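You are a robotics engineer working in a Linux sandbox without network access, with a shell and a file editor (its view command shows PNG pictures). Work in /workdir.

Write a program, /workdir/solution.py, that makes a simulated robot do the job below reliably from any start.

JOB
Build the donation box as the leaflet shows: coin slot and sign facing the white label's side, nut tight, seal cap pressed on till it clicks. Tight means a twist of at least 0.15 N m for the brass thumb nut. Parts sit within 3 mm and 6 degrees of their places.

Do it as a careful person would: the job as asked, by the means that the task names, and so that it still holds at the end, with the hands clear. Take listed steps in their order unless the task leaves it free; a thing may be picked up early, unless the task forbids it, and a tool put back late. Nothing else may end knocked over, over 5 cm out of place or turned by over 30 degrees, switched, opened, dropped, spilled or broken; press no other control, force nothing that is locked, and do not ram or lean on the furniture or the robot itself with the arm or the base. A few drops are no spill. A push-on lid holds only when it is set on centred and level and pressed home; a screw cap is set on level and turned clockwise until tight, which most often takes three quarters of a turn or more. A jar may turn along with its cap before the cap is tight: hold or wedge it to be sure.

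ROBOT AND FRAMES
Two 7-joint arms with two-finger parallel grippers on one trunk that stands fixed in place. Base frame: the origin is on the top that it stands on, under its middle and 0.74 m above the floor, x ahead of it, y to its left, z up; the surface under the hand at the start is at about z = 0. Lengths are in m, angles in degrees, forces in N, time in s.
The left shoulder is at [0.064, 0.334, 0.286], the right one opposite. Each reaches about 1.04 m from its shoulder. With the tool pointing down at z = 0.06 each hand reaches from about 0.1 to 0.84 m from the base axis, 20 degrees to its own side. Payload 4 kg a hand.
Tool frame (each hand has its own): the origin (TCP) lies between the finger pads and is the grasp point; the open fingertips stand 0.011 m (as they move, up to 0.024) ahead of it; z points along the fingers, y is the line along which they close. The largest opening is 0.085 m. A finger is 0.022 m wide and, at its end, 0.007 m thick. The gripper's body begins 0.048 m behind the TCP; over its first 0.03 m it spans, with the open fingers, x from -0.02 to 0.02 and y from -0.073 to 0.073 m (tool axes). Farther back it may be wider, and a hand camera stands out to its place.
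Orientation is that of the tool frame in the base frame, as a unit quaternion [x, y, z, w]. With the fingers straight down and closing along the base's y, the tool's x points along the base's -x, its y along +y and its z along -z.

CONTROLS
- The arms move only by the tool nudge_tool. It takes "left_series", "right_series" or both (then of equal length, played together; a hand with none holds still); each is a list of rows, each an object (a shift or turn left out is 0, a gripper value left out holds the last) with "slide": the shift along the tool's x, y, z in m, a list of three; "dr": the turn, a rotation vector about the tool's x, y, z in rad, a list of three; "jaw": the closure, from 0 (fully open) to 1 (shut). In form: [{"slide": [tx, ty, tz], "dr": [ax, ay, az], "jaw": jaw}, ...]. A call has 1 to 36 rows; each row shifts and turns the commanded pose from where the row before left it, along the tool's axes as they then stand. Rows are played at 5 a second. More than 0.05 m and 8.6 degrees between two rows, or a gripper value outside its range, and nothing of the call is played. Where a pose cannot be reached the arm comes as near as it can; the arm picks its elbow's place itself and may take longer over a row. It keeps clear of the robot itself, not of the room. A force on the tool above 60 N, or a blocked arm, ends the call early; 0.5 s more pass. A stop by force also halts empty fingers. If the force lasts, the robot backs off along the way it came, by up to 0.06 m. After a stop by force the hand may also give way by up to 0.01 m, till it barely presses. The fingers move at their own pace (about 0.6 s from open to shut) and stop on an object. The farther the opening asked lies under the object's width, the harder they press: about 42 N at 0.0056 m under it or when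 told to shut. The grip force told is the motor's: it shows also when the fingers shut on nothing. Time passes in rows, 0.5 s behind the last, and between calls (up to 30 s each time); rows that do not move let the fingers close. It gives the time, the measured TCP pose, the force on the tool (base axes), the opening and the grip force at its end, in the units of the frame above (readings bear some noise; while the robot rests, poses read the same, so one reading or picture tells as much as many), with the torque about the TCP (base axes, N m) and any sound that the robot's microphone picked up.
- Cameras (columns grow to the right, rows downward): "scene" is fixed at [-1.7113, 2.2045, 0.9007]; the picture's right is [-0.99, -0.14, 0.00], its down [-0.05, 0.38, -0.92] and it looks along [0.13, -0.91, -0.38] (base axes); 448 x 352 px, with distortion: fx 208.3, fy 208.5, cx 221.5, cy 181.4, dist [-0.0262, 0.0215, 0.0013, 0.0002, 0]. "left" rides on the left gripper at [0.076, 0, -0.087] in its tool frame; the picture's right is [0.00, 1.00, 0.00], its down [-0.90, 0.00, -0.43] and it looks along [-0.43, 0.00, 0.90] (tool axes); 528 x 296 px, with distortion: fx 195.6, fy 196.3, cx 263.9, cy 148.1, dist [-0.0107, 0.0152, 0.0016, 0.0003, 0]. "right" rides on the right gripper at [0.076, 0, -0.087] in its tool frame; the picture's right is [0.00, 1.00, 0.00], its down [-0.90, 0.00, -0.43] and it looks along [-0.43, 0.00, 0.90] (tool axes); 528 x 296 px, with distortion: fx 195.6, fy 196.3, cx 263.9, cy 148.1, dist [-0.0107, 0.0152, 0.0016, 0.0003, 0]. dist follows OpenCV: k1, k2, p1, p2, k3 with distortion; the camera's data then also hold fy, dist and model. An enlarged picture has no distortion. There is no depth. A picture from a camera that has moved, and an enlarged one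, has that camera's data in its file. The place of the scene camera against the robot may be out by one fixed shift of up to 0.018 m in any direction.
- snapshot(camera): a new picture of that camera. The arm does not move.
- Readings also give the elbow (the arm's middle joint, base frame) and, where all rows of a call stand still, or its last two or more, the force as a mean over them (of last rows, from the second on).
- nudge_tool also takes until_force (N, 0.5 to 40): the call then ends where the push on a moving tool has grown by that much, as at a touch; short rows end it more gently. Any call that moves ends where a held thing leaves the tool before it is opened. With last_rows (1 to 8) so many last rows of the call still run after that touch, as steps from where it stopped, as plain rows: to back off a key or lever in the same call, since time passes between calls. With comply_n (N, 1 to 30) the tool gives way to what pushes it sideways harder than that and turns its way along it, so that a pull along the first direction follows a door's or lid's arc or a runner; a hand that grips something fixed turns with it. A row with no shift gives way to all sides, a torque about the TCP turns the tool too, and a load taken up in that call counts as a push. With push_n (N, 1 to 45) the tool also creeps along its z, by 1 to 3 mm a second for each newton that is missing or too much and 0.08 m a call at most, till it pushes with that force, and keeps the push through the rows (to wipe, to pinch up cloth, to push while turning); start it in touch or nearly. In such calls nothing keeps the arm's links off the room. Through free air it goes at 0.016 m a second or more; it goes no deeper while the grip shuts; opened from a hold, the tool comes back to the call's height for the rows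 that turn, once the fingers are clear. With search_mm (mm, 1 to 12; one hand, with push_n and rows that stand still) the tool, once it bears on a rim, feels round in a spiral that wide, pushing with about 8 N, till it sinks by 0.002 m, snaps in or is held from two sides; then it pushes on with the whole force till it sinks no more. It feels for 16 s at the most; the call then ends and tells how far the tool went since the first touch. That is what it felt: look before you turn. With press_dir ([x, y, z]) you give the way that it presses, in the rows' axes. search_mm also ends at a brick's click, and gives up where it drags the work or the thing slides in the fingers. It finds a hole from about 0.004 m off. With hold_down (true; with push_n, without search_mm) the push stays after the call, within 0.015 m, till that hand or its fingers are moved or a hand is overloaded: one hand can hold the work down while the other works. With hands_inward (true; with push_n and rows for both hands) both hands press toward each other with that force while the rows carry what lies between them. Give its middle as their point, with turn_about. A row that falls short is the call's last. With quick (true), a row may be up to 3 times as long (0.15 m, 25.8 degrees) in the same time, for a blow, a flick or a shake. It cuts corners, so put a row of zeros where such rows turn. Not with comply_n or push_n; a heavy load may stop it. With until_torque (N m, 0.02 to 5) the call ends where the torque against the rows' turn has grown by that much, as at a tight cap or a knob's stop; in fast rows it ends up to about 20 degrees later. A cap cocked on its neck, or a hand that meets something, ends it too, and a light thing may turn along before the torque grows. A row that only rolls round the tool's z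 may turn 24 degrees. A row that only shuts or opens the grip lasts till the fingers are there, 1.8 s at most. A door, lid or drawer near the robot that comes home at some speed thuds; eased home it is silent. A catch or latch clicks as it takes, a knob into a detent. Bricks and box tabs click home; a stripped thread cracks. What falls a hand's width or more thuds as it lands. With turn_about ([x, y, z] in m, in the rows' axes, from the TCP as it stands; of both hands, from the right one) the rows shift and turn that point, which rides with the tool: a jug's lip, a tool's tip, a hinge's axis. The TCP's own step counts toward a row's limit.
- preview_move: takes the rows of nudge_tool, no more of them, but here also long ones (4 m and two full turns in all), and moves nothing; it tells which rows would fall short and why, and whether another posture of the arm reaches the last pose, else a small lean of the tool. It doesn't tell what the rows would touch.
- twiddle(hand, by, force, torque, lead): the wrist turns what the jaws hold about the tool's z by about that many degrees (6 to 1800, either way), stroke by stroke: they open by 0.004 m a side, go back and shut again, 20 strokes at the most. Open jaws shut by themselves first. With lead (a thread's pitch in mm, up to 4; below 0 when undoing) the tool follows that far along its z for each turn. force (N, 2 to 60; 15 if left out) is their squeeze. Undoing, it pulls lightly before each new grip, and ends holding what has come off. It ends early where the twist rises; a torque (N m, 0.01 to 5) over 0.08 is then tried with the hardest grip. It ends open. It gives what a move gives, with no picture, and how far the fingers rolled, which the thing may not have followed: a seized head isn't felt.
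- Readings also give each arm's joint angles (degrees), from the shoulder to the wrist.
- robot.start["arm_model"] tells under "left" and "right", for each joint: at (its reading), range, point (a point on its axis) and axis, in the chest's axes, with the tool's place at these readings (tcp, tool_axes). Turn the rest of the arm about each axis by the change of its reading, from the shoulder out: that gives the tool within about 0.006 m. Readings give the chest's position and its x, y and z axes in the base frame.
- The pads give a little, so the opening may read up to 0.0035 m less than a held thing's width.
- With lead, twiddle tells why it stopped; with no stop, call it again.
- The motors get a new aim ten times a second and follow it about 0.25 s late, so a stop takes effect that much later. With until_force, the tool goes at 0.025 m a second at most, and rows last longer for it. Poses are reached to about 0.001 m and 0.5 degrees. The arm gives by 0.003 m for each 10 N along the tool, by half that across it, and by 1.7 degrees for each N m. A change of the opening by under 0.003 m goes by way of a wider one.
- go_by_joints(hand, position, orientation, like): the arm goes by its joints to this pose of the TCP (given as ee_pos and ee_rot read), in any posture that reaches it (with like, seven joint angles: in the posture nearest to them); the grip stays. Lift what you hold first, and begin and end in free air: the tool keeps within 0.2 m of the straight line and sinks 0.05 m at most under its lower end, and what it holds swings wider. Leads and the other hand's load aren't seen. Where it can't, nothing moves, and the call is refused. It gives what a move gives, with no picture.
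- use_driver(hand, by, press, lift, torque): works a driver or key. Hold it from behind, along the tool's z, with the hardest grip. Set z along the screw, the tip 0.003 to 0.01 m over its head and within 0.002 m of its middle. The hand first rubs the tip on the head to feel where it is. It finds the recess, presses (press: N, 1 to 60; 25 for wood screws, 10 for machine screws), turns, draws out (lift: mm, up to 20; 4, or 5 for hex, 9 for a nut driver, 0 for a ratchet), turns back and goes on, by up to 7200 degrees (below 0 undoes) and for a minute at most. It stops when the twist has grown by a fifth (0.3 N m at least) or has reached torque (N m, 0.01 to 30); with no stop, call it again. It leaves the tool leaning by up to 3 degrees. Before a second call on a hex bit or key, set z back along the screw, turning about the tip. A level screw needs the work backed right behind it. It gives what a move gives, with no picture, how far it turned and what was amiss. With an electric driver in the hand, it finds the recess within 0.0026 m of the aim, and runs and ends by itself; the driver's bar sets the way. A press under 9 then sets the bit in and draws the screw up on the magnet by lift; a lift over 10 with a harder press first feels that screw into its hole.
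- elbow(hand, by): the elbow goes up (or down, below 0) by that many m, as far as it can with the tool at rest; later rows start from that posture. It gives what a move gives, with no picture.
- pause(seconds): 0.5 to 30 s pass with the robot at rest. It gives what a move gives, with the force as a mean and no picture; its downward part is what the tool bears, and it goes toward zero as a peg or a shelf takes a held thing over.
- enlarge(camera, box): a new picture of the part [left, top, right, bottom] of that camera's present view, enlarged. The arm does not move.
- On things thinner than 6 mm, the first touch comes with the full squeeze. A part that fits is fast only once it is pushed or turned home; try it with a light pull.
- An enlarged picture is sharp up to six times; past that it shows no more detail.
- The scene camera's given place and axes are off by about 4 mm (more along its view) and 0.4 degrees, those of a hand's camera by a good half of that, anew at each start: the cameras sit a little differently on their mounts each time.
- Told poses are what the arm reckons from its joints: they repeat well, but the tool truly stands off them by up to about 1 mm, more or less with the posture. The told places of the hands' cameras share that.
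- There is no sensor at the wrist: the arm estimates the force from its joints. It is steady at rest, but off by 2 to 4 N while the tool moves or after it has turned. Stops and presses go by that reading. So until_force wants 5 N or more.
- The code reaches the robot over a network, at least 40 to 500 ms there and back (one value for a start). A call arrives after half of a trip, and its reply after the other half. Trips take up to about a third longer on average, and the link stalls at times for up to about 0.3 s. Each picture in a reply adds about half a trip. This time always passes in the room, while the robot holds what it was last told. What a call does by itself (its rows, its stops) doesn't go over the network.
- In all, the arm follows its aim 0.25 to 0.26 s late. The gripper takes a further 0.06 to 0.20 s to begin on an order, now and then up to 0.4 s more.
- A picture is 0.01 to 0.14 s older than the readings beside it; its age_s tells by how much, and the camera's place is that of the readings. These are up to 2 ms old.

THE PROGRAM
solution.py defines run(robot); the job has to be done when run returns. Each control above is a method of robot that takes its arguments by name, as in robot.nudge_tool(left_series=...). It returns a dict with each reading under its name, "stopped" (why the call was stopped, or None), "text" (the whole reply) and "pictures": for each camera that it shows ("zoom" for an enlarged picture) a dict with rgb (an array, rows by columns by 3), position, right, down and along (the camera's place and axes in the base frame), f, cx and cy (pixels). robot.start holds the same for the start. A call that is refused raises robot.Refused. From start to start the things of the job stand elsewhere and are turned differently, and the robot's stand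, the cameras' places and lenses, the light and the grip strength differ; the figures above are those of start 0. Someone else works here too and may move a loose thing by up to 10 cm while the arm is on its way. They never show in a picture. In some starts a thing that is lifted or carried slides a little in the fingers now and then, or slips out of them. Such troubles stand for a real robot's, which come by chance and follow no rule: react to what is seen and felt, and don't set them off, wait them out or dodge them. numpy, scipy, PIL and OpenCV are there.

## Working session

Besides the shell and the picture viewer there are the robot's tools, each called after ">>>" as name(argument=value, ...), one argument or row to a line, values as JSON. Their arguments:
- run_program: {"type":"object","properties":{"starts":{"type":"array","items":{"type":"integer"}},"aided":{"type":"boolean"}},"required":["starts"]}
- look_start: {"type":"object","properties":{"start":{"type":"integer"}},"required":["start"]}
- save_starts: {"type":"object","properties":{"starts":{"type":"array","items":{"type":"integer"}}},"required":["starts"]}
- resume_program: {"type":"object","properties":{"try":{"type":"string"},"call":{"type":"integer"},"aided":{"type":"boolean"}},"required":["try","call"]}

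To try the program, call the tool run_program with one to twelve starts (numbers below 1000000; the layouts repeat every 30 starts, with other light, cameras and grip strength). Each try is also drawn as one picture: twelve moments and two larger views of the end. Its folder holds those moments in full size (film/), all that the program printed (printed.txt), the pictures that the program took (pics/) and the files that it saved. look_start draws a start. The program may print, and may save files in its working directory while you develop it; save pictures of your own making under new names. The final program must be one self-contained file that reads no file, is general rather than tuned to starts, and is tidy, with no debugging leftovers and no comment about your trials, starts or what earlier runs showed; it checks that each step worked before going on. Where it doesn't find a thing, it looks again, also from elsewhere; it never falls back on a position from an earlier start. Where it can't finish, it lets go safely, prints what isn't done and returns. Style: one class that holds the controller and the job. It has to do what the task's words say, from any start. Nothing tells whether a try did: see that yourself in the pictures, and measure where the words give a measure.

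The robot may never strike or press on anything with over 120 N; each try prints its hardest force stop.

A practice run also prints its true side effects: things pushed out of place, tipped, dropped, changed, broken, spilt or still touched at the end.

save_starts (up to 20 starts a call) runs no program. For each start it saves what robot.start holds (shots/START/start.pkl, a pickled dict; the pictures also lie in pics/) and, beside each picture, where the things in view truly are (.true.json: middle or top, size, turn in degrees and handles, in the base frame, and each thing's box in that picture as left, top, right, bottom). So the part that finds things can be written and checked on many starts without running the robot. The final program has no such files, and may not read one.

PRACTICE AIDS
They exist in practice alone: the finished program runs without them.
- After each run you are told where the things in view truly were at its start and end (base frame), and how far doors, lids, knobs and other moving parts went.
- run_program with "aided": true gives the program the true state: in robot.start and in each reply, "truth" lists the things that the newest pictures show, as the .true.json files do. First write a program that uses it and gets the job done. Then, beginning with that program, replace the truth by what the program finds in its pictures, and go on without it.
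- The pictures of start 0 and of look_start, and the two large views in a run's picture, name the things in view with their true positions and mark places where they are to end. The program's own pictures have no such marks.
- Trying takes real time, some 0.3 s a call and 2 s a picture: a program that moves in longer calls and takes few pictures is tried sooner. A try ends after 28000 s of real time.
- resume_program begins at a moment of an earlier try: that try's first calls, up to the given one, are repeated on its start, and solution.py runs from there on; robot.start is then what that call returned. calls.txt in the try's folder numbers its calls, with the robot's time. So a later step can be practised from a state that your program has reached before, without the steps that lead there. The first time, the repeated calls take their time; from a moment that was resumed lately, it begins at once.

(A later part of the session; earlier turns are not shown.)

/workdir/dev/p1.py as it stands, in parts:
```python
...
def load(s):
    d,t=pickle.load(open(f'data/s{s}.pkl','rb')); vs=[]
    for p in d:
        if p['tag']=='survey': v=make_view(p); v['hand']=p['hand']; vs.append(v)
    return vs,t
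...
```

View /workdir/tmp/a.png

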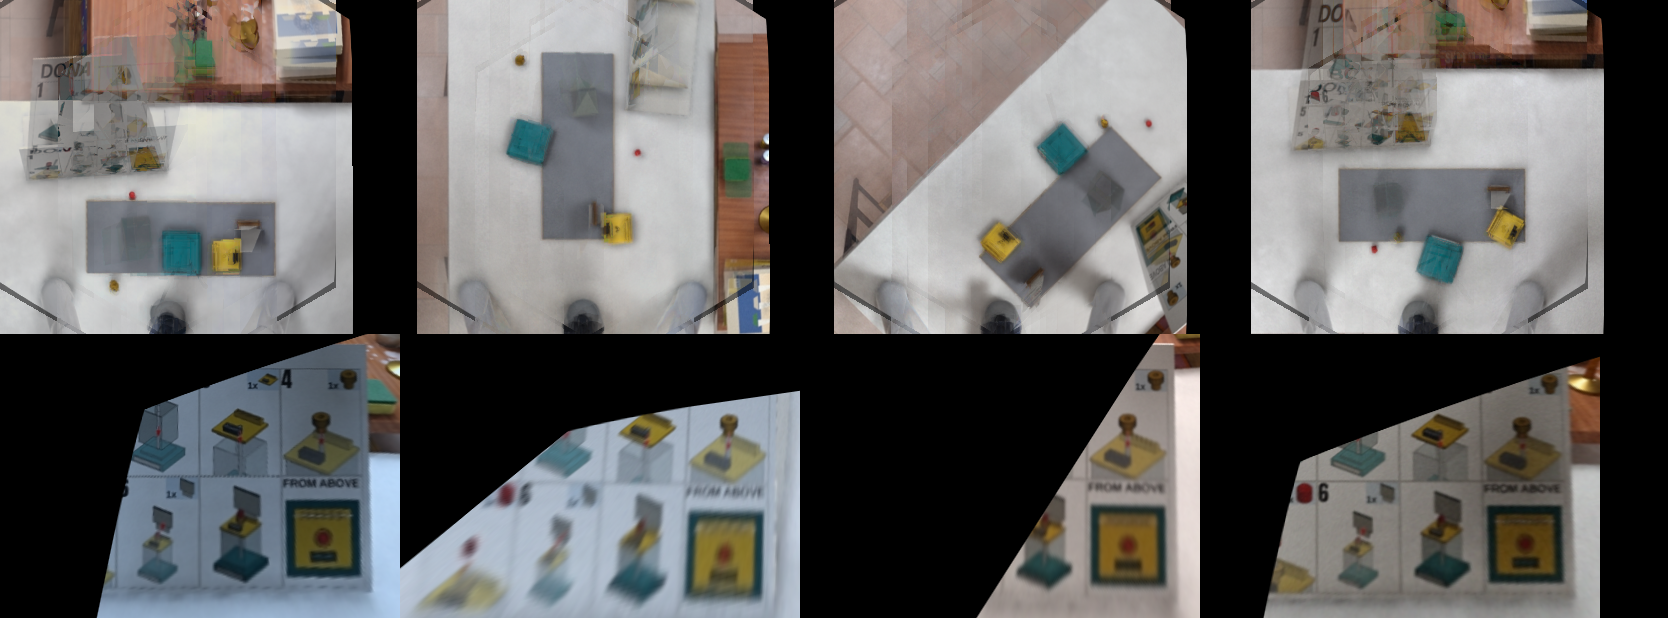

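```bash
cd /workdir; ls; ls dev data runs; wc -l dev/*.py; cat dev/lib3.py
```

```text
data
dev
pics
runs
shots
solution.py
start0
tmp
data:
s0.pkl
s1.pkl
s10.pkl
s11.pkl
s12.pkl
s13.pkl
s14.pkl
s15.pkl
s16.pkl
s17.pkl
s18.pkl
s19.pkl
s2.pkl
s20.pkl
s21.pkl
s22.pkl
s23.pkl
s24.pkl
s25.pkl
s26.pkl
s27.pkl
s28.pkl
s29.pkl
s3.pkl
s4.pkl
s5.pkl
s6.pkl
s7.pkl
s8.pkl
s9.pkl

dev:
ba.py
ba2.py
dims.py
e1.py
e10.py
e11.py
e12.py
e13.py
e14.py
e15.py
e2.py
e3.py
e4.py
e5.py
e6.py
e7.py
e8.py
e9.py
kin.py
lib.py
lib2.py
lib3.py
meas.py
mont.py
p1.py
sl.sh
sv.py
t1.py
t2.py
vis0.py

runs:
002_start1
004_start0
005_start15
006_start1
006_start12
006_start29
007_start13
007_start15
007_start16
007_start4
008_start15
009_start15
010_start15
011_start15
012_start15
013_start15
014_start15
015_start15
016_start15
017_start15
018_start15
019_start15
020_start0
020_start1
020_start2
020_start3
020_start4
020_start5
021_start10
021_start11
021_start12
021_start13
021_start14
021_start15
021_start16
021_start17
021_start6
021_start7
021_start8
021_start9
022_start18
022_start19
022_start20
022_start21
022_start22
022_start23
022_start24
022_start25
022_start26
022_start27
022_start28
022_start29
   35 dev/ba.py
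   59 dev/ba2.py
   61 dev/dims.py
   14 dev/e1.py
    7 dev/e10.py
   10 dev/e11.py
    4 dev/e12.py
    8 dev/e13.py
   22 dev/e14.py
   18 dev/e15.py
   22 dev/e2.py
   23 dev/e3.py
   26 dev/e4.py
   11 dev/e5.py
   17 dev/e6.py
   12 dev/e7.py
   35 dev/e8.py
   10 dev/e9.py
   34 dev/kin.py
   68 dev/lib.py
   69 dev/lib2.py
   91 dev/lib3.py
    9 dev/meas.py
   14 dev/mont.py
   25 dev/p1.py
    4 dev/sv.py
   13 dev/t1.py
   23 dev/t2.py
  129 dev/vis0.py
  873 total
import numpy as np, cv2, pickle
from scipy.spatial.transform import Rotation as Rot
CAM_P=np.array([0.076,0,-0.0868])
CAM_R=Rot.from_matrix(np.array([[0,1,0],[-0.9026,0,-0.4305],[-0.4305,0,0.9026]]).T).as_matrix()
LOG=open('log.txt','w')
def log(*a): print(*a,file=LOG,flush=True)
def rv(v): return Rot.from_rotvec(v).as_matrix()
def Z(z): return np.array([0,0,z])
def yawm(a): return rv([0,0,np.radians(a)])
def down(yaw,tilt=0):
    a=np.radians(yaw); x=np.array([np.cos(a),np.sin(a),0]); z=np.array([0,0,-1.]); return np.column_stack([x,np.cross(z,x),z])@rv([0,-np.radians(tilt),0])
def split(R):
    z=R[:,2]; ax=np.cross([0,0,-1],z); s=np.linalg.norm(ax); sw=ax/max(s,1e-9)*np.arctan2(s,-z[2]); x=rv(-sw)@R[:,0]
    return sw,np.degrees(np.arctan2(x[1],x[0]))
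def tip(gap): return 0.011+np.sqrt(0.0575**2-(gap/2-0.0057)**2)-0.044
class B:
    def __init__(s,robot):
        s.r=robot; s.s=robot.start; s.n=0; s.truth={}; s.note(robot.start)
        if 'left_ee_pos' not in s.s: s.call('pause',seconds=0.5)
        s.cmd={h:s.pose(h) for h in ('left','right')}
    def note(s,r):
        for t in r.get('truth',[]): s.truth[t['name']]=t
        if 'left_ee_pos' in r: s.s=r
        return r
    def call(s,name,**kw): return s.note(getattr(s.r,name)(**kw))
    def do(s,name,**kw):
        s.call(name,**kw); h=kw.get('hand','left'); s.rep(h,name+str(kw))
        if 'hand' in kw: s.cmd[h]=s.pose(h)
        return s.s
    def pose(s,h): return np.array(s.s[h+'_ee_pos']),Rot.from_quat(s.s[h+'_ee_rot']).as_matrix()
    def rows(s,h,p,R,step=0.04,ang=8.0,jaw=None):
        p0,R0=s.cmd[h]; p=np.array(p,float); (s0,y0),(s1,y1)=split(R0),split(R)
        sh=np.array([0.06,0.33 if h=='left' else -0.33]); az=lambda p,R: np.degrees(np.arctan2(*((p-0.31*R[:,2])[:2]-sh)[::-1]))
        dy=(y1-y0+180)%360-180
        j7=s.s[h+'_joint angles'][6]+(1 if h=='left' else -1)*(az(p,R)-az(p0,R0)-dy)
        if abs(j7)>185 and abs(dy)>30: dy-=360*np.sign(dy)
        n=max(1,int(np.ceil(max(np.linalg.norm(p-p0)/step,(abs(dy)+np.degrees(np.linalg.norm(s1-s0)))/ang))))
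        Rs=[rv(s0+(s1-s0)*i/n)@down(y0+dy*i/n) for i in range(n+1)]; out=[]
        for i in range(n):
            r={'slide':(Rs[i].T@(p-p0)/n).tolist(),'dr':Rot.from_matrix(Rs[i].T@Rs[i+1]).as_rotvec().tolist()}
            if jaw is not None: r['jaw']=jaw
            out.append(r)
        return out
    def rep(s,h,tag,p=None,R=None):
        p1,R1=s.pose(h); e='' if p is None else f"err {np.round((p1-p)*1000,1)} {np.round(np.degrees(Rot.from_matrix(R1@R.T).as_rotvec()),1)}"
        extra=[l for l in s.s['text'].split('\n') if not l.startswith(('left_','right_','chest','clock','left joints','right joints','truth'))]
        log(tag,h[0],p1,e,'F',s.s[h+'_wrist_force'],'M',s.s[h+'_moment'],'gap',s.s[h+'_finger_gap'],s.s[h+'_grip_force'],'j',np.round(s.s[h+'_joint angles']).astype(int).tolist(),'t',s.s['clock'],extra or '',s.s['stopped'] if s.s['stopped'] and not extra else '')
    def nudge(s,h,rows,**kw):
        s.call('nudge_tool',**{h+'_series':rows},**kw); s.rep(h,'nudge '+str(kw)); s.cmd[h]=s.pose(h); return s.s
    def move(s,h,p,R=None,step=0.04,ang=8.0,jaw=None,**kw):
        if R is None: R=s.cmd[h][1]
        p=np.array(p,float); rows=s.rows(h,p,R,step,ang,jaw)
        while rows:
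            s.call('nudge_tool',**{h+'_series':rows[:36]},**kw); rows=rows[36:]
            if s.s['stopped']: break
        q,Q=s.pose(h)
        s.cmd[h]=(p,R) if not s.s['stopped'] and np.linalg.norm(q-p)<0.002 else (q,R if Rot.from_matrix(Q@R.T).magnitude()<0.015 else Q)
        s.rep(h,'move'+(str(kw) if kw else ''),p,R); return s.s
    def by(s,h,d,**kw): return s.move(h,s.cmd[h][0]+d,**kw)
    def jaw(s,h,gap):
        s.call('nudge_tool',**{h+'_series':[{'jaw':float(np.clip(1-gap/0.085,0,1))}]}); s.rep(h,f'jaw {gap}'); return s.s[h+'_finger_gap']
    def home(s,h):
        sg=1 if h=='left' else -1; p,R=s.cmd[h]
        if p[2]<0.39: s.move(h,[p[0],p[1],0.40],R)
        p,R=np.array([0.36,0.38*sg,0.42]),down(90*sg)
        s.call('go_by_joints',hand=h,position=p.tolist(),orientation=Rot.from_matrix(R).as_quat().tolist(),like=[-9,0,0,87,0,93,-80]); s.rep(h,'home'); s.cmd[h]=p,R
    def keep(s,h,pic,tag):
        s.n+=1; pic=dict(pic,hand=h,truth=dict(s.truth),tag=tag)
        if h!='scene': pic.update(tool=s.pose(h),gap=s.s[h+'_finger_gap'])
        pickle.dump(pic,open(f'z{s.n:02d}_{tag}.pkl','wb')); cv2.imwrite(f'z{s.n:02d}_{tag}.png',pic['rgb'][...,::-1]); return pic
    def snap(s,h,tag): return s.keep(h,s.call('snapshot',camera=h)['pictures'][h],tag)
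    def zoom(s,h,box,tag): return s.keep(h,s.call('enlarge',camera=h,box=[int(round(b)) for b in box])['pictures']['zoom'],tag)
    def aim(s,h,target,size,tag=''):
        p,R=s.pose(h); c=p+R@CAM_P; Rc=R@CAM_R
        q=Rc.T@(np.array(target)-c); u=263.9+195.6*q[0]/q[2]; v=148.1+196.3*q[1]/q[2]
        hh=np.clip(195.6*size/q[2]/2,25,148); w=hh*528/296
        u=np.clip(u,w,528-w); v=np.clip(v,hh,296-hh)
        return s.zoom(h,[u-w,v-hh,u+w,v+hh],tag)
    def goview(s,h,target,yaw,tilt,dist,off=-8):
        R=down(yaw,tilt); d=R@CAM_R@[0,np.sin(np.radians(off)),np.cos(np.radians(off))]
        s.move(h,np.array(target)-d*dist-R@CAM_P,R)
    def view(s,h,target,yaw,tilt,dist,size,tag,off=-8):
        s.goview(h,target,yaw,tilt,dist,off); s.call('pause',seconds=0.5)
        return s.aim(h,target,size,tag)
    def get(s,name): return [v for k,v in s.truth.items() if name in k][0]
    def at(s,name):
        t=s.get(name); return np.array([*t['centre'][:2],t['foot_top_z'][0]]),t['yaw']
    def tell(s,*names):
        for n in names:
            try: t=s.get(n); log('   TRUE',t['name'],t['centre'],t['yaw'],t['tilt'],t['foot_top_z'])
            except IndexError: log('   TRUE none',n)
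```

```bash
cd /workdir; cat dev/vis0.py; cat dev/p1.py; cat dev/e15.py; cat dev/mont.py; cat dev/sl.sh
```

```text
import numpy as np, cv2
from scipy.spatial.transform import Rotation as Rot
def rotv(v): return Rot.from_rotvec(v).as_matrix()
def yawm(a): return rotv([0,0,np.radians(a)])
def make_view(pic):
    rgb=pic['rgb']; fx=pic['f']; fy=pic.get('fy',fx); cx,cy=pic['cx']-0.5,pic['cy']-0.5
    if 'dist' in pic:
        K=np.array([[fx,0,cx],[0,fy,cy],[0,0,1]]); rgb=cv2.undistort(rgb,K,np.array(pic['dist']))
    R=Rot.from_matrix(np.column_stack([pic['right'],pic['down'],pic['along']])).as_matrix()
    f=rgb.astype(np.float32)
    ch=np.dstack([f.mean(2),0.7*(f[...,0]-f[...,1]),0.7*((f[...,0]+f[...,1])/2-f[...,2])])
    return dict(rgb=rgb,p=np.array(pic['position']),R=R,f=np.array([fx,fy]),c=np.array([cx,cy]),ch=ch,blur={})
def project(v,X):
    q=(X-v['p'])@v['R']; return q[...,:2]/np.maximum(q[...,2:],1e-4)*v['f']+v['c']
def shape(blocks=(),drums=(),rings=(),lines=(),step=3.0,clear=False,counts=None):
    rows=[];it=iter(counts) if counts else None;used=[]
    def count(n):
        n=next(it) if it else n; used.append(n); return n
    def line(a,b,n1=np.zeros(3),n2=np.zeros(3),r=0):
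        a,b=np.array(a,float),np.array(b,float); L=np.linalg.norm(b-a); t=(b-a)/L
        n=count(int(round((L-2*r)/step)))
        for s in (np.arange(n)+0.5)/max(n,1): rows.append([a+t*(r+s*(L-2*r)),t,n1*r,n2*r])
    I=np.eye(3)
    for b in blocks:
        lim=np.reshape(b[:6],(3,2)); r=b[6] if len(b)>6 else 0
        for k in range(3):
            i,j=(k+1)%3,(k+2)%3
            for si in (0,1):
                for sj in (0,1):
                    o=I[i]*lim[i,si]+I[j]*lim[j,sj]
                    line(o+I[k]*lim[k,0],o+I[k]*lim[k,1],I[i]*(2*si-1),I[j]*(2*sj-1),r)
    for l in lines: line(*l)
    for r,z in rings:
        n=count(max(20,int(2*np.pi*r/step)))
        for a in np.arange(n)*2*np.pi/n: rows.append([[r*np.cos(a),r*np.sin(a),z],[-np.sin(a),np.cos(a),0],np.zeros(3),np.zeros(3)])
    rows=np.array(rows,float)
    solid=[np.reshape(b[:6],(3,2))+np.array([1,-1])*(b[6] if len(b)>6 else 0) for b in blocks if not clear]
    return dict(P=rows[:,0]/1000,T=rows[:,1],N=rows[:,2:]/1000,blocks=np.array(solid,float).reshape(-1,3,2)/1000,drums=np.array(drums,float).reshape(-1,3)/1000,step=step/1000,counts=used)
def hidden(sh,P,eye,shrink=0.0003):
    D=eye-P; D=np.where(np.abs(D)<1e-9,1e-9,D); out=np.zeros(len(P),bool)
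    for b in sh['blocks']:
        t0,t1=(b[:,0]+shrink-P)/D,(b[:,1]-shrink-P)/D
        out|=np.maximum(np.minimum(t0,t1).max(1),0)<np.minimum(np.maximum(t0,t1).min(1),1)
    a=(D[:,:2]**2).sum(1); b=(P[:,:2]*D[:,:2]).sum(1)/a
    for r,z0,z1 in sh['drums']:
        disc=b*b-((P[:,:2]**2).sum(1)-(r-shrink)**2)/a; w=np.sqrt(np.maximum(disc,0))
        t0,t1=(z0+shrink-P[:,2])/D[:,2],(z1-shrink-P[:,2])/D[:,2]
        out|=np.maximum(np.maximum(-b-w,np.minimum(t0,t1)),0)<np.minimum(np.minimum(-b+w,np.maximum(t0,t1)),1)
    return out
def outline(sh,eye,cull=True):
    face=np.einsum('nk,njk->nj',eye-sh['P'],sh['N']); mix=np.where((face.prod(1)<0)[:,None],np.abs(face[:,::-1]),1.0)
    mix/=np.linalg.norm(mix,axis=1,keepdims=True)
    P,T=[sh['P']+np.einsum('nj,njk->nk',mix-1,sh['N'])],[sh['T']]
    d=np.hypot(*eye[:2]); a=np.arctan2(eye[1],eye[0])
    for r,z0,z1 in sh['drums']:
        n=max(3,int((z1-z0)/sh['step'])); z=z0+(z1-z0)*(np.arange(n)+0.5)/n
        if d>r:
            for s in (1,-1):
                b=a+s*np.arccos(r/d); P.append(np.column_stack([np.full(n,r*np.cos(b)),np.full(n,r*np.sin(b)),z]));T.append(np.tile([0,0,1.],(n,1)))
    P,T=np.vstack(P),np.vstack(T)
    if not cull: return P,T
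    k=~hidden(sh,P,eye); return P[k],T[k]
def edges(v,u,n,reach,sigma,keep=4):
    step=max(0.5,sigma/2); key=round(sigma,1)
    if key not in v['blur']:
        im=cv2.GaussianBlur(v['ch'],(0,0),key); g=np.linalg.norm(np.diff(im[::3],axis=1),axis=2)
        v['blur'][key]=im,max(float(np.percentile(g,35)),0.02)
    im,noise=v['blur'][key]
    K=int(np.ceil(reach/step))+2; d=np.arange(-K,K+1)*step; t=np.column_stack([-n[:,1],n[:,0]])
    prof=0
    for o in (-2,-1,0,1,2):
        q=(u[:,None]+n[:,None]*d[None,:,None]+t[:,None]*o*max(1,sigma)).astype(np.float32)
        prof=prof+cv2.remap(im,q[...,0],q[...,1],cv2.INTER_LINEAR,borderMode=cv2.BORDER_REPLICATE)/5
    g=np.linalg.norm(prof[:,2:]-prof[:,:-2],axis=2)/(2*step)/noise
    a,b,c=g[:,:-2],g[:,1:-1],g[:,2:]
    s=np.where((b>a)&(b>=c),b,0); idx=np.argsort(-s,1)[:,:keep]
    off=d[2:-2]+step*0.5*(a-c)/np.minimum(a-2*b+c,-1e-9)
    s=np.maximum(np.take_along_axis(s,idx,1)-1.2,0)
    return np.take_along_axis(off,idx,1),s/(s+3)
def image_edges(v,X,T):
    u=project(v,X); t=project(v,X+T*1e-4)-u; L=np.linalg.norm(t,axis=1,keepdims=True); t/=np.maximum(L,1e-12)
    return u,np.column_stack([t[:,1],-t[:,0]])
def draw(v,sh,pose,s=2,im=None,col=(0,0,255)):
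    if im is None: im=cv2.resize(v['rgb'][...,::-1],None,fx=s,fy=s,interpolation=cv2.INTER_CUBIC)
    p,R=pose; P,T=outline(sh,(v['p']-p)@R); u=project(v,P@R.T+p)
    for a in ((u+0.5)*s-0.5):
        if abs(a).max()<1e4: cv2.circle(im,tuple(np.round(a*16).astype(int)),14,col,-1,cv2.LINE_AA,4)
    return im
def sample(sh,pose,views,pivot):
    p,R=pose; out=[]
    for v in views:
        P,T=outline(sh,(v['p']-p)@R); X=P@R.T+p
        u,n=image_edges(v,X,T@R.T); h,w=v['rgb'].shape[:2]; q=(X-v['p'])@v['R']
        k=(u>2).all(1)&(u<[w-3,h-3]).all(1)&(q[:,2]>0.02)
        if k.sum()<5: continue
        X,u,n,q=X[k],u[k],n[k],q[k]
        a=n*v['f']/q[:,2:]; G=np.column_stack([a,-(a*q[:,:2]).sum(1)/q[:,2]])@v['R'].T
        out.append((v,u,n,np.hstack([G,np.cross(X-pivot,G)])))
    return out
def fit(sh,pose,views,shift,turn,seed=0,verbose=False):
    rng=np.random.default_rng(seed); p0,R0=p,R=pose
    sig=np.r_[np.broadcast_to(shift,3),np.radians(np.broadcast_to(turn,3))]+1e-7
    mid=sh['P'].mean(0); c0=p0+R0@mid
    scale=1.0
    for level in range(7):
        c=p+R@mid; now=np.r_[c-c0,Rot.from_matrix(R@R0.T).as_rotvec()]/sig
        Js,offs,ws,tols=[],[],[],[];done=True
        for v,u,n,J in sample(sh,(p,R),views,c):
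            J=J*sig; px=np.sqrt((J**2).sum(1).mean())*scale
            tol=max(0.8,px/4); done&=px<1.5
            off,w=edges(v,u,n,max(3,2.5*px),float(np.clip(tol/2.5,0.8,3)))
            Js.append(J/tol);offs.append(off/tol);ws.append(w)
        if not Js: return (p,R),0
        J,off,w=np.vstack(Js).astype(np.float32),np.vstack(offs).astype(np.float32),np.vstack(ws).astype(np.float32)
        N=len(J); prior=N/150
        def like(D,wide=1): return w*np.exp(-0.5/wide**2*((D@J.T)[...,None]-off)**2)
        def score(D,wide=1): return like(D,wide).max(2).sum(1)-0.5*prior*((D+now)**2).sum(1)
        D=(rng.normal(size=(600 if level<2 else 60,6))*scale).astype(np.float32);D[0]=0
        D=D[np.argsort(-score(D,1.5))[:24 if level<2 else 4]]
        for wide in (2,2,1.5,1.5,1,1,1,1):
            l=like(D,wide); k=l.argmax(2); l=l.max(2)/wide**2; o=off[np.arange(N),k]
            H=np.einsum('hn,ni,nj->hij',l,J,J,optimize=True)+prior*np.eye(6)
            D=np.linalg.solve(H,((l*o)@J-prior*now)[...,None])[...,0].astype(np.float32)
        s=score(D); d=D[s.argmax()]*sig; q=like(D[s.argmax()][None]).max(2).mean()
        dR=rotv(d[3:]); p,R=c+d[:3]+dR@(p-c),dR@R
        if verbose: print(level,scale,np.round(d*1000,1),q)
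        if done: break
        scale/=2.5
    return (p,R),float(q)
import sys;sys.path.insert(0,'dev')
from vis0 import *; import pickle
def load(s):
    d,t=pickle.load(open(f'data/s{s}.pkl','rb')); vs=[]
    for p in d:
        if p['tag']=='survey': v=make_view(p); v['hand']=p['hand']; vs.append(v)
    return vs,t
def T(t,k): return [v for n,v in t.items() if k in n][0]
def rect(v,X,im):
    u=project(v,X).astype(np.float32); ok=(u[...,1]<172)&(u>1).all(-1)&(u[...,0]<526)
    return cv2.remap(im,u[...,0],u[...,1],cv2.INTER_LINEAR),ok
if __name__=='__main__':
    X=np.stack([*np.meshgrid(np.arange(0.95,-0.05,-0.003),np.arange(0.5,-0.75,-0.003),indexing='ij')],-1); X=np.dstack([X,np.zeros(X.shape[:2])+0.003])
    out=[];lf=[]
    for s in (3,11,29,24):
        vs,t=load(s); st=[]
        for v in vs:
            f=v['rgb'].astype(np.float32); a=f[:170].reshape(-1,3); m=a.min(1); w=np.median(a[(m>np.percentile(m,75))&(a.max(1)<250)],0); print(v['hand'][0],w.astype(int),end=' ')
            im,ok=rect(v,X,f/w*200); im[~ok]=np.nan; st.append(im)
        print(); out.append(np.nan_to_num(np.nanmedian(st,0)))
        L=T(t,'leaflet'); u,w=np.meshgrid(np.arange(-0.24,0.24,0.0012),np.arange(0.32,-0.02,-0.0012)); a=np.radians(63)
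        P=np.dstack([u,-0.0965+w*np.cos(a)+0.001,w*np.sin(a)])@yawm(L['yaw']).T+[*L['centre'][:2],0]
        best=max(vs,key=lambda v:rect(v,P,v['rgb'])[1].mean()*min(1,((v['p']-P[140,200])@yawm(L['yaw'])@[0,-np.sin(a),np.cos(a)])/0.3)); lf.append(rect(best,P,best['rgb'])[0])
    a=np.hstack(out); b=np.hstack(lf); W=max(a.shape[1],b.shape[1])
    cv2.imwrite('tmp/a.png',np.vstack([np.pad(x,((0,0),(0,W-x.shape[1]),(0,0))) for x in (a,b)]).clip(0,255).astype(np.uint8)[...,::-1])
def run(robot):
    b=B(robot); data=[]
    for h in ('left','right'):
        p,R=b.cmd[h]
        if p[2]<0.39: b.move(h,[p[0],p[1],0.40],R,jaw=0)
    for h,sg in (('left',1),('right',-1)):
        try: b.home(h)
        except robot.Refused as e:
            print('REFUSED',h,str(e)[:100]); b.move(h,[0.36,0.38*sg,0.42],down(90*sg)); b.do('elbow',hand=h,by=0.3)
    def keep(h,pic,tag): data.append(dict(pic,hand=h,tool=b.pose(h),gap=b.s[h+'_finger_gap'],tag=tag))
    for h,sg in (('left',1),('right',-1)):
        keep(h,b.call('enlarge',camera=h,box=[132,140,396,288])['pictures']['zoom'],'fingers')
        for x,y,z,yaw,tilt in ((0.36,0.38,0.42,90,0),(0.24,0.16,0.38,90,0),(0.38,0.0,0.38,90,0),(0.58,0.12,0.36,90,0),(0.60,0.34,0.38,90,0)):
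            b.move(h,[x,y*sg,z],down(yaw*sg,tilt))
            if np.linalg.norm(b.pose(h)[0]-[x,y*sg,z])>0.003: print('SHORT',h,x,y)
            keep(h,b.call('snapshot',camera=h)['pictures'][h],'survey')
        b.move(h,[0.36,0.38*sg,0.42],down(90*sg))
    pickle.dump((data,b.truth),open('survey.pkl','wb'))
import sys,cv2,numpy as np,os
# usage: mont.py out cols scale rot files...
out,cols,sc,rot=sys.argv[1],int(sys.argv[2]),float(sys.argv[3]),int(sys.argv[4]); fs=sys.argv[5:]
ims=[]
for f in fs:
    a=cv2.imread(f)
    if rot: a=a[::-1,::-1].copy()
    a=cv2.resize(a,None,fx=sc,fy=sc,interpolation=cv2.INTER_CUBIC if sc>=1 else cv2.INTER_AREA)
    lab='/'.join(f.split('/')[1:2]+f.split('/')[-1:]) if f.count('/')>1 else os.path.basename(f)
    cv2.putText(a,lab,(3,12),0,0.42,(0,0,0),3); cv2.putText(a,lab,(3,12),0,0.42,(0,255,255),1); ims.append(a)
H=max(a.shape[0] for a in ims);W=max(a.shape[1] for a in ims)
ims=[np.pad(a,((0,H-a.shape[0]),(0,W-a.shape[1]),(0,0))) for a in ims]
while len(ims)%cols: ims.append(np.zeros_like(ims[0]))
cv2.imwrite(out,np.vstack([np.hstack(ims[i:i+cols]) for i in range(0,len(ims),cols)]))
#!/bin/bash
# short log
sed -E "s/ j \[[^]]*\]//; s/ M \[[^]]*\]//; s/stopped in row ([0-9]+) \((left|right) hand\): /r\1 /; s/the force on the tool changed by as much as was asked/FORCE/; s/; the commanded pose[^'\"]*//; s/'press_dir': \[[^]]*\]//" "$@" | cut -c1-${W:-260}
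```

```bash
cd /workdir; cat dev/sv.py; cat dev/ba2.py; cat dev/kin.py; python3 - <<'E'
import pickle
d,t=pickle.load(open('data/s14.pkl','rb'))
for k,v in t.items(): print(k,{a:b for a,b in v.items() if a!='name'})
print([ (k,type(v).__name__) for k,v in d[1].items()])
E
```

```text
import sys,pickle,cv2,numpy as np
d,t=pickle.load(open(sys.argv[1]+'/survey.pkl','rb'))
ims=[p['rgb'][...,::-1] for p in d]
cv2.imwrite('tmp/a.png',np.vstack([np.hstack(ims[i:i+3]) for i in range(0,12,3)]))
import sys;sys.path.insert(0,'dev')
from vis0 import *; import pickle,glob
from ba import corrected
CAM_P=np.array([0.076,0,-0.087])
CAM_R=Rot.from_matrix(np.array([[0,1,0],[-0.9026,0,-0.4305],[-0.4305,0,0.9026]]).T).as_matrix()
def base(w,h,pw,ph,r,lx,l1,rb,rp,counts=None):
    return shape(blocks=[(-w,w,-w,w,0,h,rb),(-pw,pw,-pw,pw,h-rp,ph,rp)],drums=[(r,30,175)],rings=[(r,ph)],lines=[((-lx,-w-.3,l1),(lx,-w-.3,l1))]+[((x,-w-.3,3),(x,-w-.3,17)) for x in (-lx,lx)],counts=counts)
def fingers(g,a,t,tip,tipc,z0,counts=None,w=11):
    ls=[]
    for s in (1,-1):
        ls+=[((w,s*(g+a),-24),(w,s*(g+a),8)),((w,s*(g+t),-24),(w,s*(g+t),8)),((w,s*(g+1.5),z0),(w,s*(g+7),z0)),((w,s*(g+1),tipc),(w,s*(g+6.5),tipc)),((-8,s*g,tip),(8,s*g,tip)),((-w,s*g,-20),(-w,s*g,7))]
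    return shape(lines=ls,step=1,counts=counts)
DB=dict(w=56,h=22,pw=37,ph=30,r=3.95,lx=47.7,l1=19,rb=2,rp=0.8); DF=dict(g=42.65,a=1.5,t=6.6,tip=11,tipc=8.2,z0=-26.5)
if __name__=='__main__':
  obs=[];sets=[];runs=sorted(glob.glob('runs/007_*'))
  for ri,d in enumerate(runs):
    for f in sorted(glob.glob(d+'/z*.pkl')):
        p=pickle.load(open(f,'rb'))
        if p['tag'] not in('base','fingers'): continue
        ci=2*ri+(p['hand']=='right'); v=make_view(p)
        if p['tag']=='base': t=p['truth']['donation box base']; pose=(np.array([*t['centre'][:2],0.007]),yawm(t['yaw']))
        else: v['p']=CAM_P; v['R']=CAM_R; pose=(np.zeros(3),np.eye(3))
        obs.append(dict(v=v,ci=ci,ri=ri,pose=pose,kind=p['tag']))
  names=list(DB)+list(DF); nd=len(names); nc=2*len(runs)
  x=np.zeros(nd+1+6*nc+3*len(runs)+6*len(obs)); o1=nd+1;o2=o1+6*nc;o3=o2+3*len(runs)
  sig=np.r_[[1.]*nd,0.01,np.tile([.002,.002,.004,.005,.005,.005],nc),np.tile([.0007,.0007,.005],len(runs)),np.concatenate([[.0003]*3+[.0007]*3 if o['kind']=='base' else [1e-5]*6 for o in obs])]
  sig[names.index('g')]=0.1; sig[names.index('w')]=0.3; sig[names.index('tip')]=0.3; sig[nd]=1e-5
  cb,cf=base(**DB)['counts'],fingers(**DF)['counts']
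  import functools
  @functools.lru_cache(None)
  def model(kind,dx):
    d={**DB,**DF}; d={k:d[k]+e for k,e in zip(names,dx)}
    return base(**{k:d[k] for k in DB},counts=cb) if kind=='base' else fingers(**{k:d[k] for k in DF},counts=cf)
  def pred(x,i):
    o=obs[i]; v=corrected(corrected(o['v'],x[o3+6*i:o3+6*i+6]),x[o1+6*o['ci']:o1+6*o['ci']+6]); p,R=o['pose']; v['f']=v['f']*(1+x[nd])
    if o['kind']=='base': b=x[o2+3*o['ri']:o2+3*o['ri']+3]; p=p+[b[0],b[1],0]; R=rotv([0,0,b[2]])@R
    sh=model(o['kind'],tuple(x[:nd])); P,T=outline(sh,(v['p']-p)@R,False); return v,sh,(p,R),P,project(v,P@R.T+p)
  for rnd in range(6):
    for i,o in enumerate(obs):
        v,sh,pose,_,_=pred(x,i); (p,R),q=fit(sh,pose,[v],0.004 if rnd==0 else 0.001,0.5 if rnd==0 else 0.2); eye=(v['p']-p)@R
        P,T=outline(sh,eye,False); u,n=image_edges(v,P@R.T+p,T@R.T); k=~hidden(sh,P,eye)&(u>3).all(1)&(u<[524,292]).all(1)
        off,s=edges(v,u[k],n[k],4,0.8); w=s*np.exp(-off**2/2/1.5**2); j=w.argmax(1)
        o.update(k=k,u=u[k]+n[k]*off[np.arange(len(j)),j][:,None],n=n[k],w=w.max(1)/4)
    for it in range(2):
        H=np.diag(1/sig**2);g=-x/sig**2
        for i,o in enumerate(obs):
            idx=list(range(nd+1))+list(range(o1+6*o['ci'],o1+6*o['ci']+6))+list(range(o2+3*o['ri'],o2+3*o['ri']+3))+list(range(o3+6*i,o3+6*i+6))
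            f=lambda x:((pred(x,i)[4][o['k']]-o['u'])*o['n']).sum(1); r=f(x); J=[]
            for a in idx:
                x1=x.copy();x1[a]+=sig[a]*0.01;J.append((f(x1)-r)/(sig[a]*0.01))
            J=np.array(J).T; H[np.ix_(idx,idx)]+=J.T@(J*o['w'][:,None]); g[idx]-=J.T@(o['w']*r)
        x+=np.linalg.solve(H,g)
    d={**DB,**DF}; print({k:round(float(d[k]+e),2) for k,e in zip(names,x)},'f',round(x[nd],4))
  c=x[o1:o2].reshape(-1,6); print(np.round(np.c_[c[:,:3]*1000,np.degrees(c[:,3:])],2)); print(np.round(x[o2:o3].reshape(-1,3)*1000,2))
  k=x[o3:].reshape(-1,6)[[o['kind']=='base' for o in obs]]; print(np.round(k.mean(0)*1000,2),np.round(k.std(0)*1000,2))
  ims=[]
  for i in (1,2,6,0):
    v,sh,pose,_,_=pred(x,i); ims.append(draw(v,sh,pose,2)[:,128:-128] if i else draw(v,sh,pose,2)[:,:800])
  cv2.imwrite('tmp/a.png',np.vstack([np.hstack(ims[:2]),np.hstack(ims[2:])]))
import numpy as np
from scipy.spatial.transform import Rotation as Rot
def rotv(v):
    t=np.linalg.norm(v)
    if t<1e-12: return np.eye(3)
    k=np.asarray(v)/t; K=np.array([[0,-k[2],k[1]],[k[2],0,-k[0]],[-k[1],k[0],0]])
    return np.eye(3)+np.sin(t)*K+(1-np.cos(t))*K@K
def fk(m,chest,q):
    R=np.eye(3);t=np.zeros(3);P=[];A=[]
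    for a,pt,d in zip(m['axis'],m['point'],np.radians(np.array(q)-m['at'])):
        a=np.array(a)/np.linalg.norm(a);pt=np.array(pt)
        P.append(R@pt+t+chest);A.append(R@a)
        Ri=rotv(a*d); t=t+R@(pt-Ri@pt); R=R@Ri
    return R@m['tcp']+t+chest,R@np.array(m['tool_axes']).T,np.array(P),np.array(A)
def ik(m,chest,p,R,q,it=40):
    q=np.array(q,float)
    for _ in range(it):
        p0,R0,P,A=fk(m,chest,q)
        e=np.r_[p-p0,0.3*Rot.from_matrix(R@R0.T).as_rotvec()]
        J=np.vstack([np.cross(A,p0-P).T,0.3*A.T]); J[:,2]=0
        dq=J.T@np.linalg.solve(J@J.T+1e-4*np.eye(6),e)
        q+=np.degrees(dq*min(1,0.5/max(1e-9,np.abs(dq).max())))
        if np.linalg.norm(e)<1e-4: break
    return (q+180)%360-180,np.linalg.norm(e)
def canon(m,chest,p,R):
    w=p-0.31*R[:,2]-m['point'][0]
    q=np.array([-np.degrees(np.arctan2(w[1],w[0])),20,0,90,0,70,0.])
    _,R0,_,_=fk(m,chest,q); x=R0.T@R[:,0]
    best=None
    for sg in (1,-1):
        q1=q.copy(); q1[6]=sg*np.degrees(np.arctan2(x[1],x[0]))
        e=Rot.from_matrix(fk(m,chest,q1)[1].T@R).magnitude()
        if best is None or e<best[0]: best=e,q1
    return ik(m,chest,p,R,best[1])
donation box base {'centre': [0.171, -0.098, 0.093], 'size': [0.112, 0.112, 0.178], 'yaw': -47.0, 'tilt': 3, 'foot_top_z': [0.0, 0.186]}
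clear coin case {'centre': [0.355, 0.042, 0.062], 'size': [0.081, 0.081, 0.11], 'yaw': -84.0, 'tilt': 0, 'foot_top_z': [0.007, 0.117]}
coin slot lid {'centre': [0.204, -0.25, 0.018], 'size': [0.086, 0.086, 0.026], 'yaw': -78.0, 'tilt': 7, 'foot_top_z': [-0.001, 0.036]}
appeal sign {'centre': [0.385, -0.29, 0.055], 'size': [0.09, 0.003, 0.096], 'yaw': -90.0, 'tilt': 0, 'foot_top_z': [0.007, 0.103]}
donation box leaflet {'centre': [0.589, 0.068, 0.133], 'size': [0.42, 0.193, 0.265], 'yaw': -81.0, 'tilt': 0, 'foot_top_z': [0.0, 0.265]}
grey work board {'centre': [0.335, -0.09, 0.011], 'size': [0.56, 0.22, 0.021], 'yaw': -90.0, 'tilt': 0, 'foot_top_z': [0.0, 0.021]}
brass thumb nut {'centre': [0.171, 0.087, 0.013], 'size': [0.027, 0.027, 0.026], 'yaw': -107.0, 'tilt': 180, 'foot_top_z': [0.0, 0.026]}
red seal cap {'centre': [0.214, 0.175, 0.012], 'size': [0.018, 0.018, 0.018], 'yaw': -137.0, 'tilt': 27, 'foot_top_z': [-0.002, 0.025]}
sponge {'centre': [0.81, -0.15, 0.076], 'corners': [[0.78, -0.195, 0.089], [0.84, -0.195, 0.063], [0.84, -0.106, 0.063], [0.78, -0.105, 0.063]], 'top_z': 0.092}
battery {'centre': [0.924, -0.1, 0.085], 'size': [0.026, 0.026, 0.05], 'yaw': -146.0, 'tilt': 0, 'foot_top_z': [0.06, 0.11]}
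candlestick {'centre': [0.91, -0.3, 0.138], 'size': [0.08, 0.08, 0.155], 'yaw': 180.0, 'tilt': 0, 'foot_top_z': [0.06, 0.215]}
book {'centre': [0.896, -0.472, 0.102], 'size': [0.15, 0.228, 0.024], 'yaw': -92.0, 'tilt': 0, 'foot_top_z': [0.09, 0.114]}
[('position', 'ndarray'), ('right', 'ndarray'), ('down', 'ndarray'), ('along', 'ndarray'), ('f', 'float'), ('cx', 'float'), ('cy', 'float'), ('fy', 'float'), ('dist', 'ndarray'), ('model', 'str'), ('age_s', 'float'), ('rgb', 'ndarray'), ('hand', 'str'), ('tool', 'tuple'), ('gap', 'float'), ('tag', 'str')]
```

```bash
cd /workdir; python3 - <<'E'
import pickle,cv2,numpy as np
d,t=pickle.load(open('data/s14.pkl','rb'))
ims=[p['rgb'][...,::-1] for p in d]
cv2.imwrite('tmp/a.png',np.vstack([np.hstack(ims[i:i+3]) for i in range(0,12,3)]))
E
```

```text
(no output)
```

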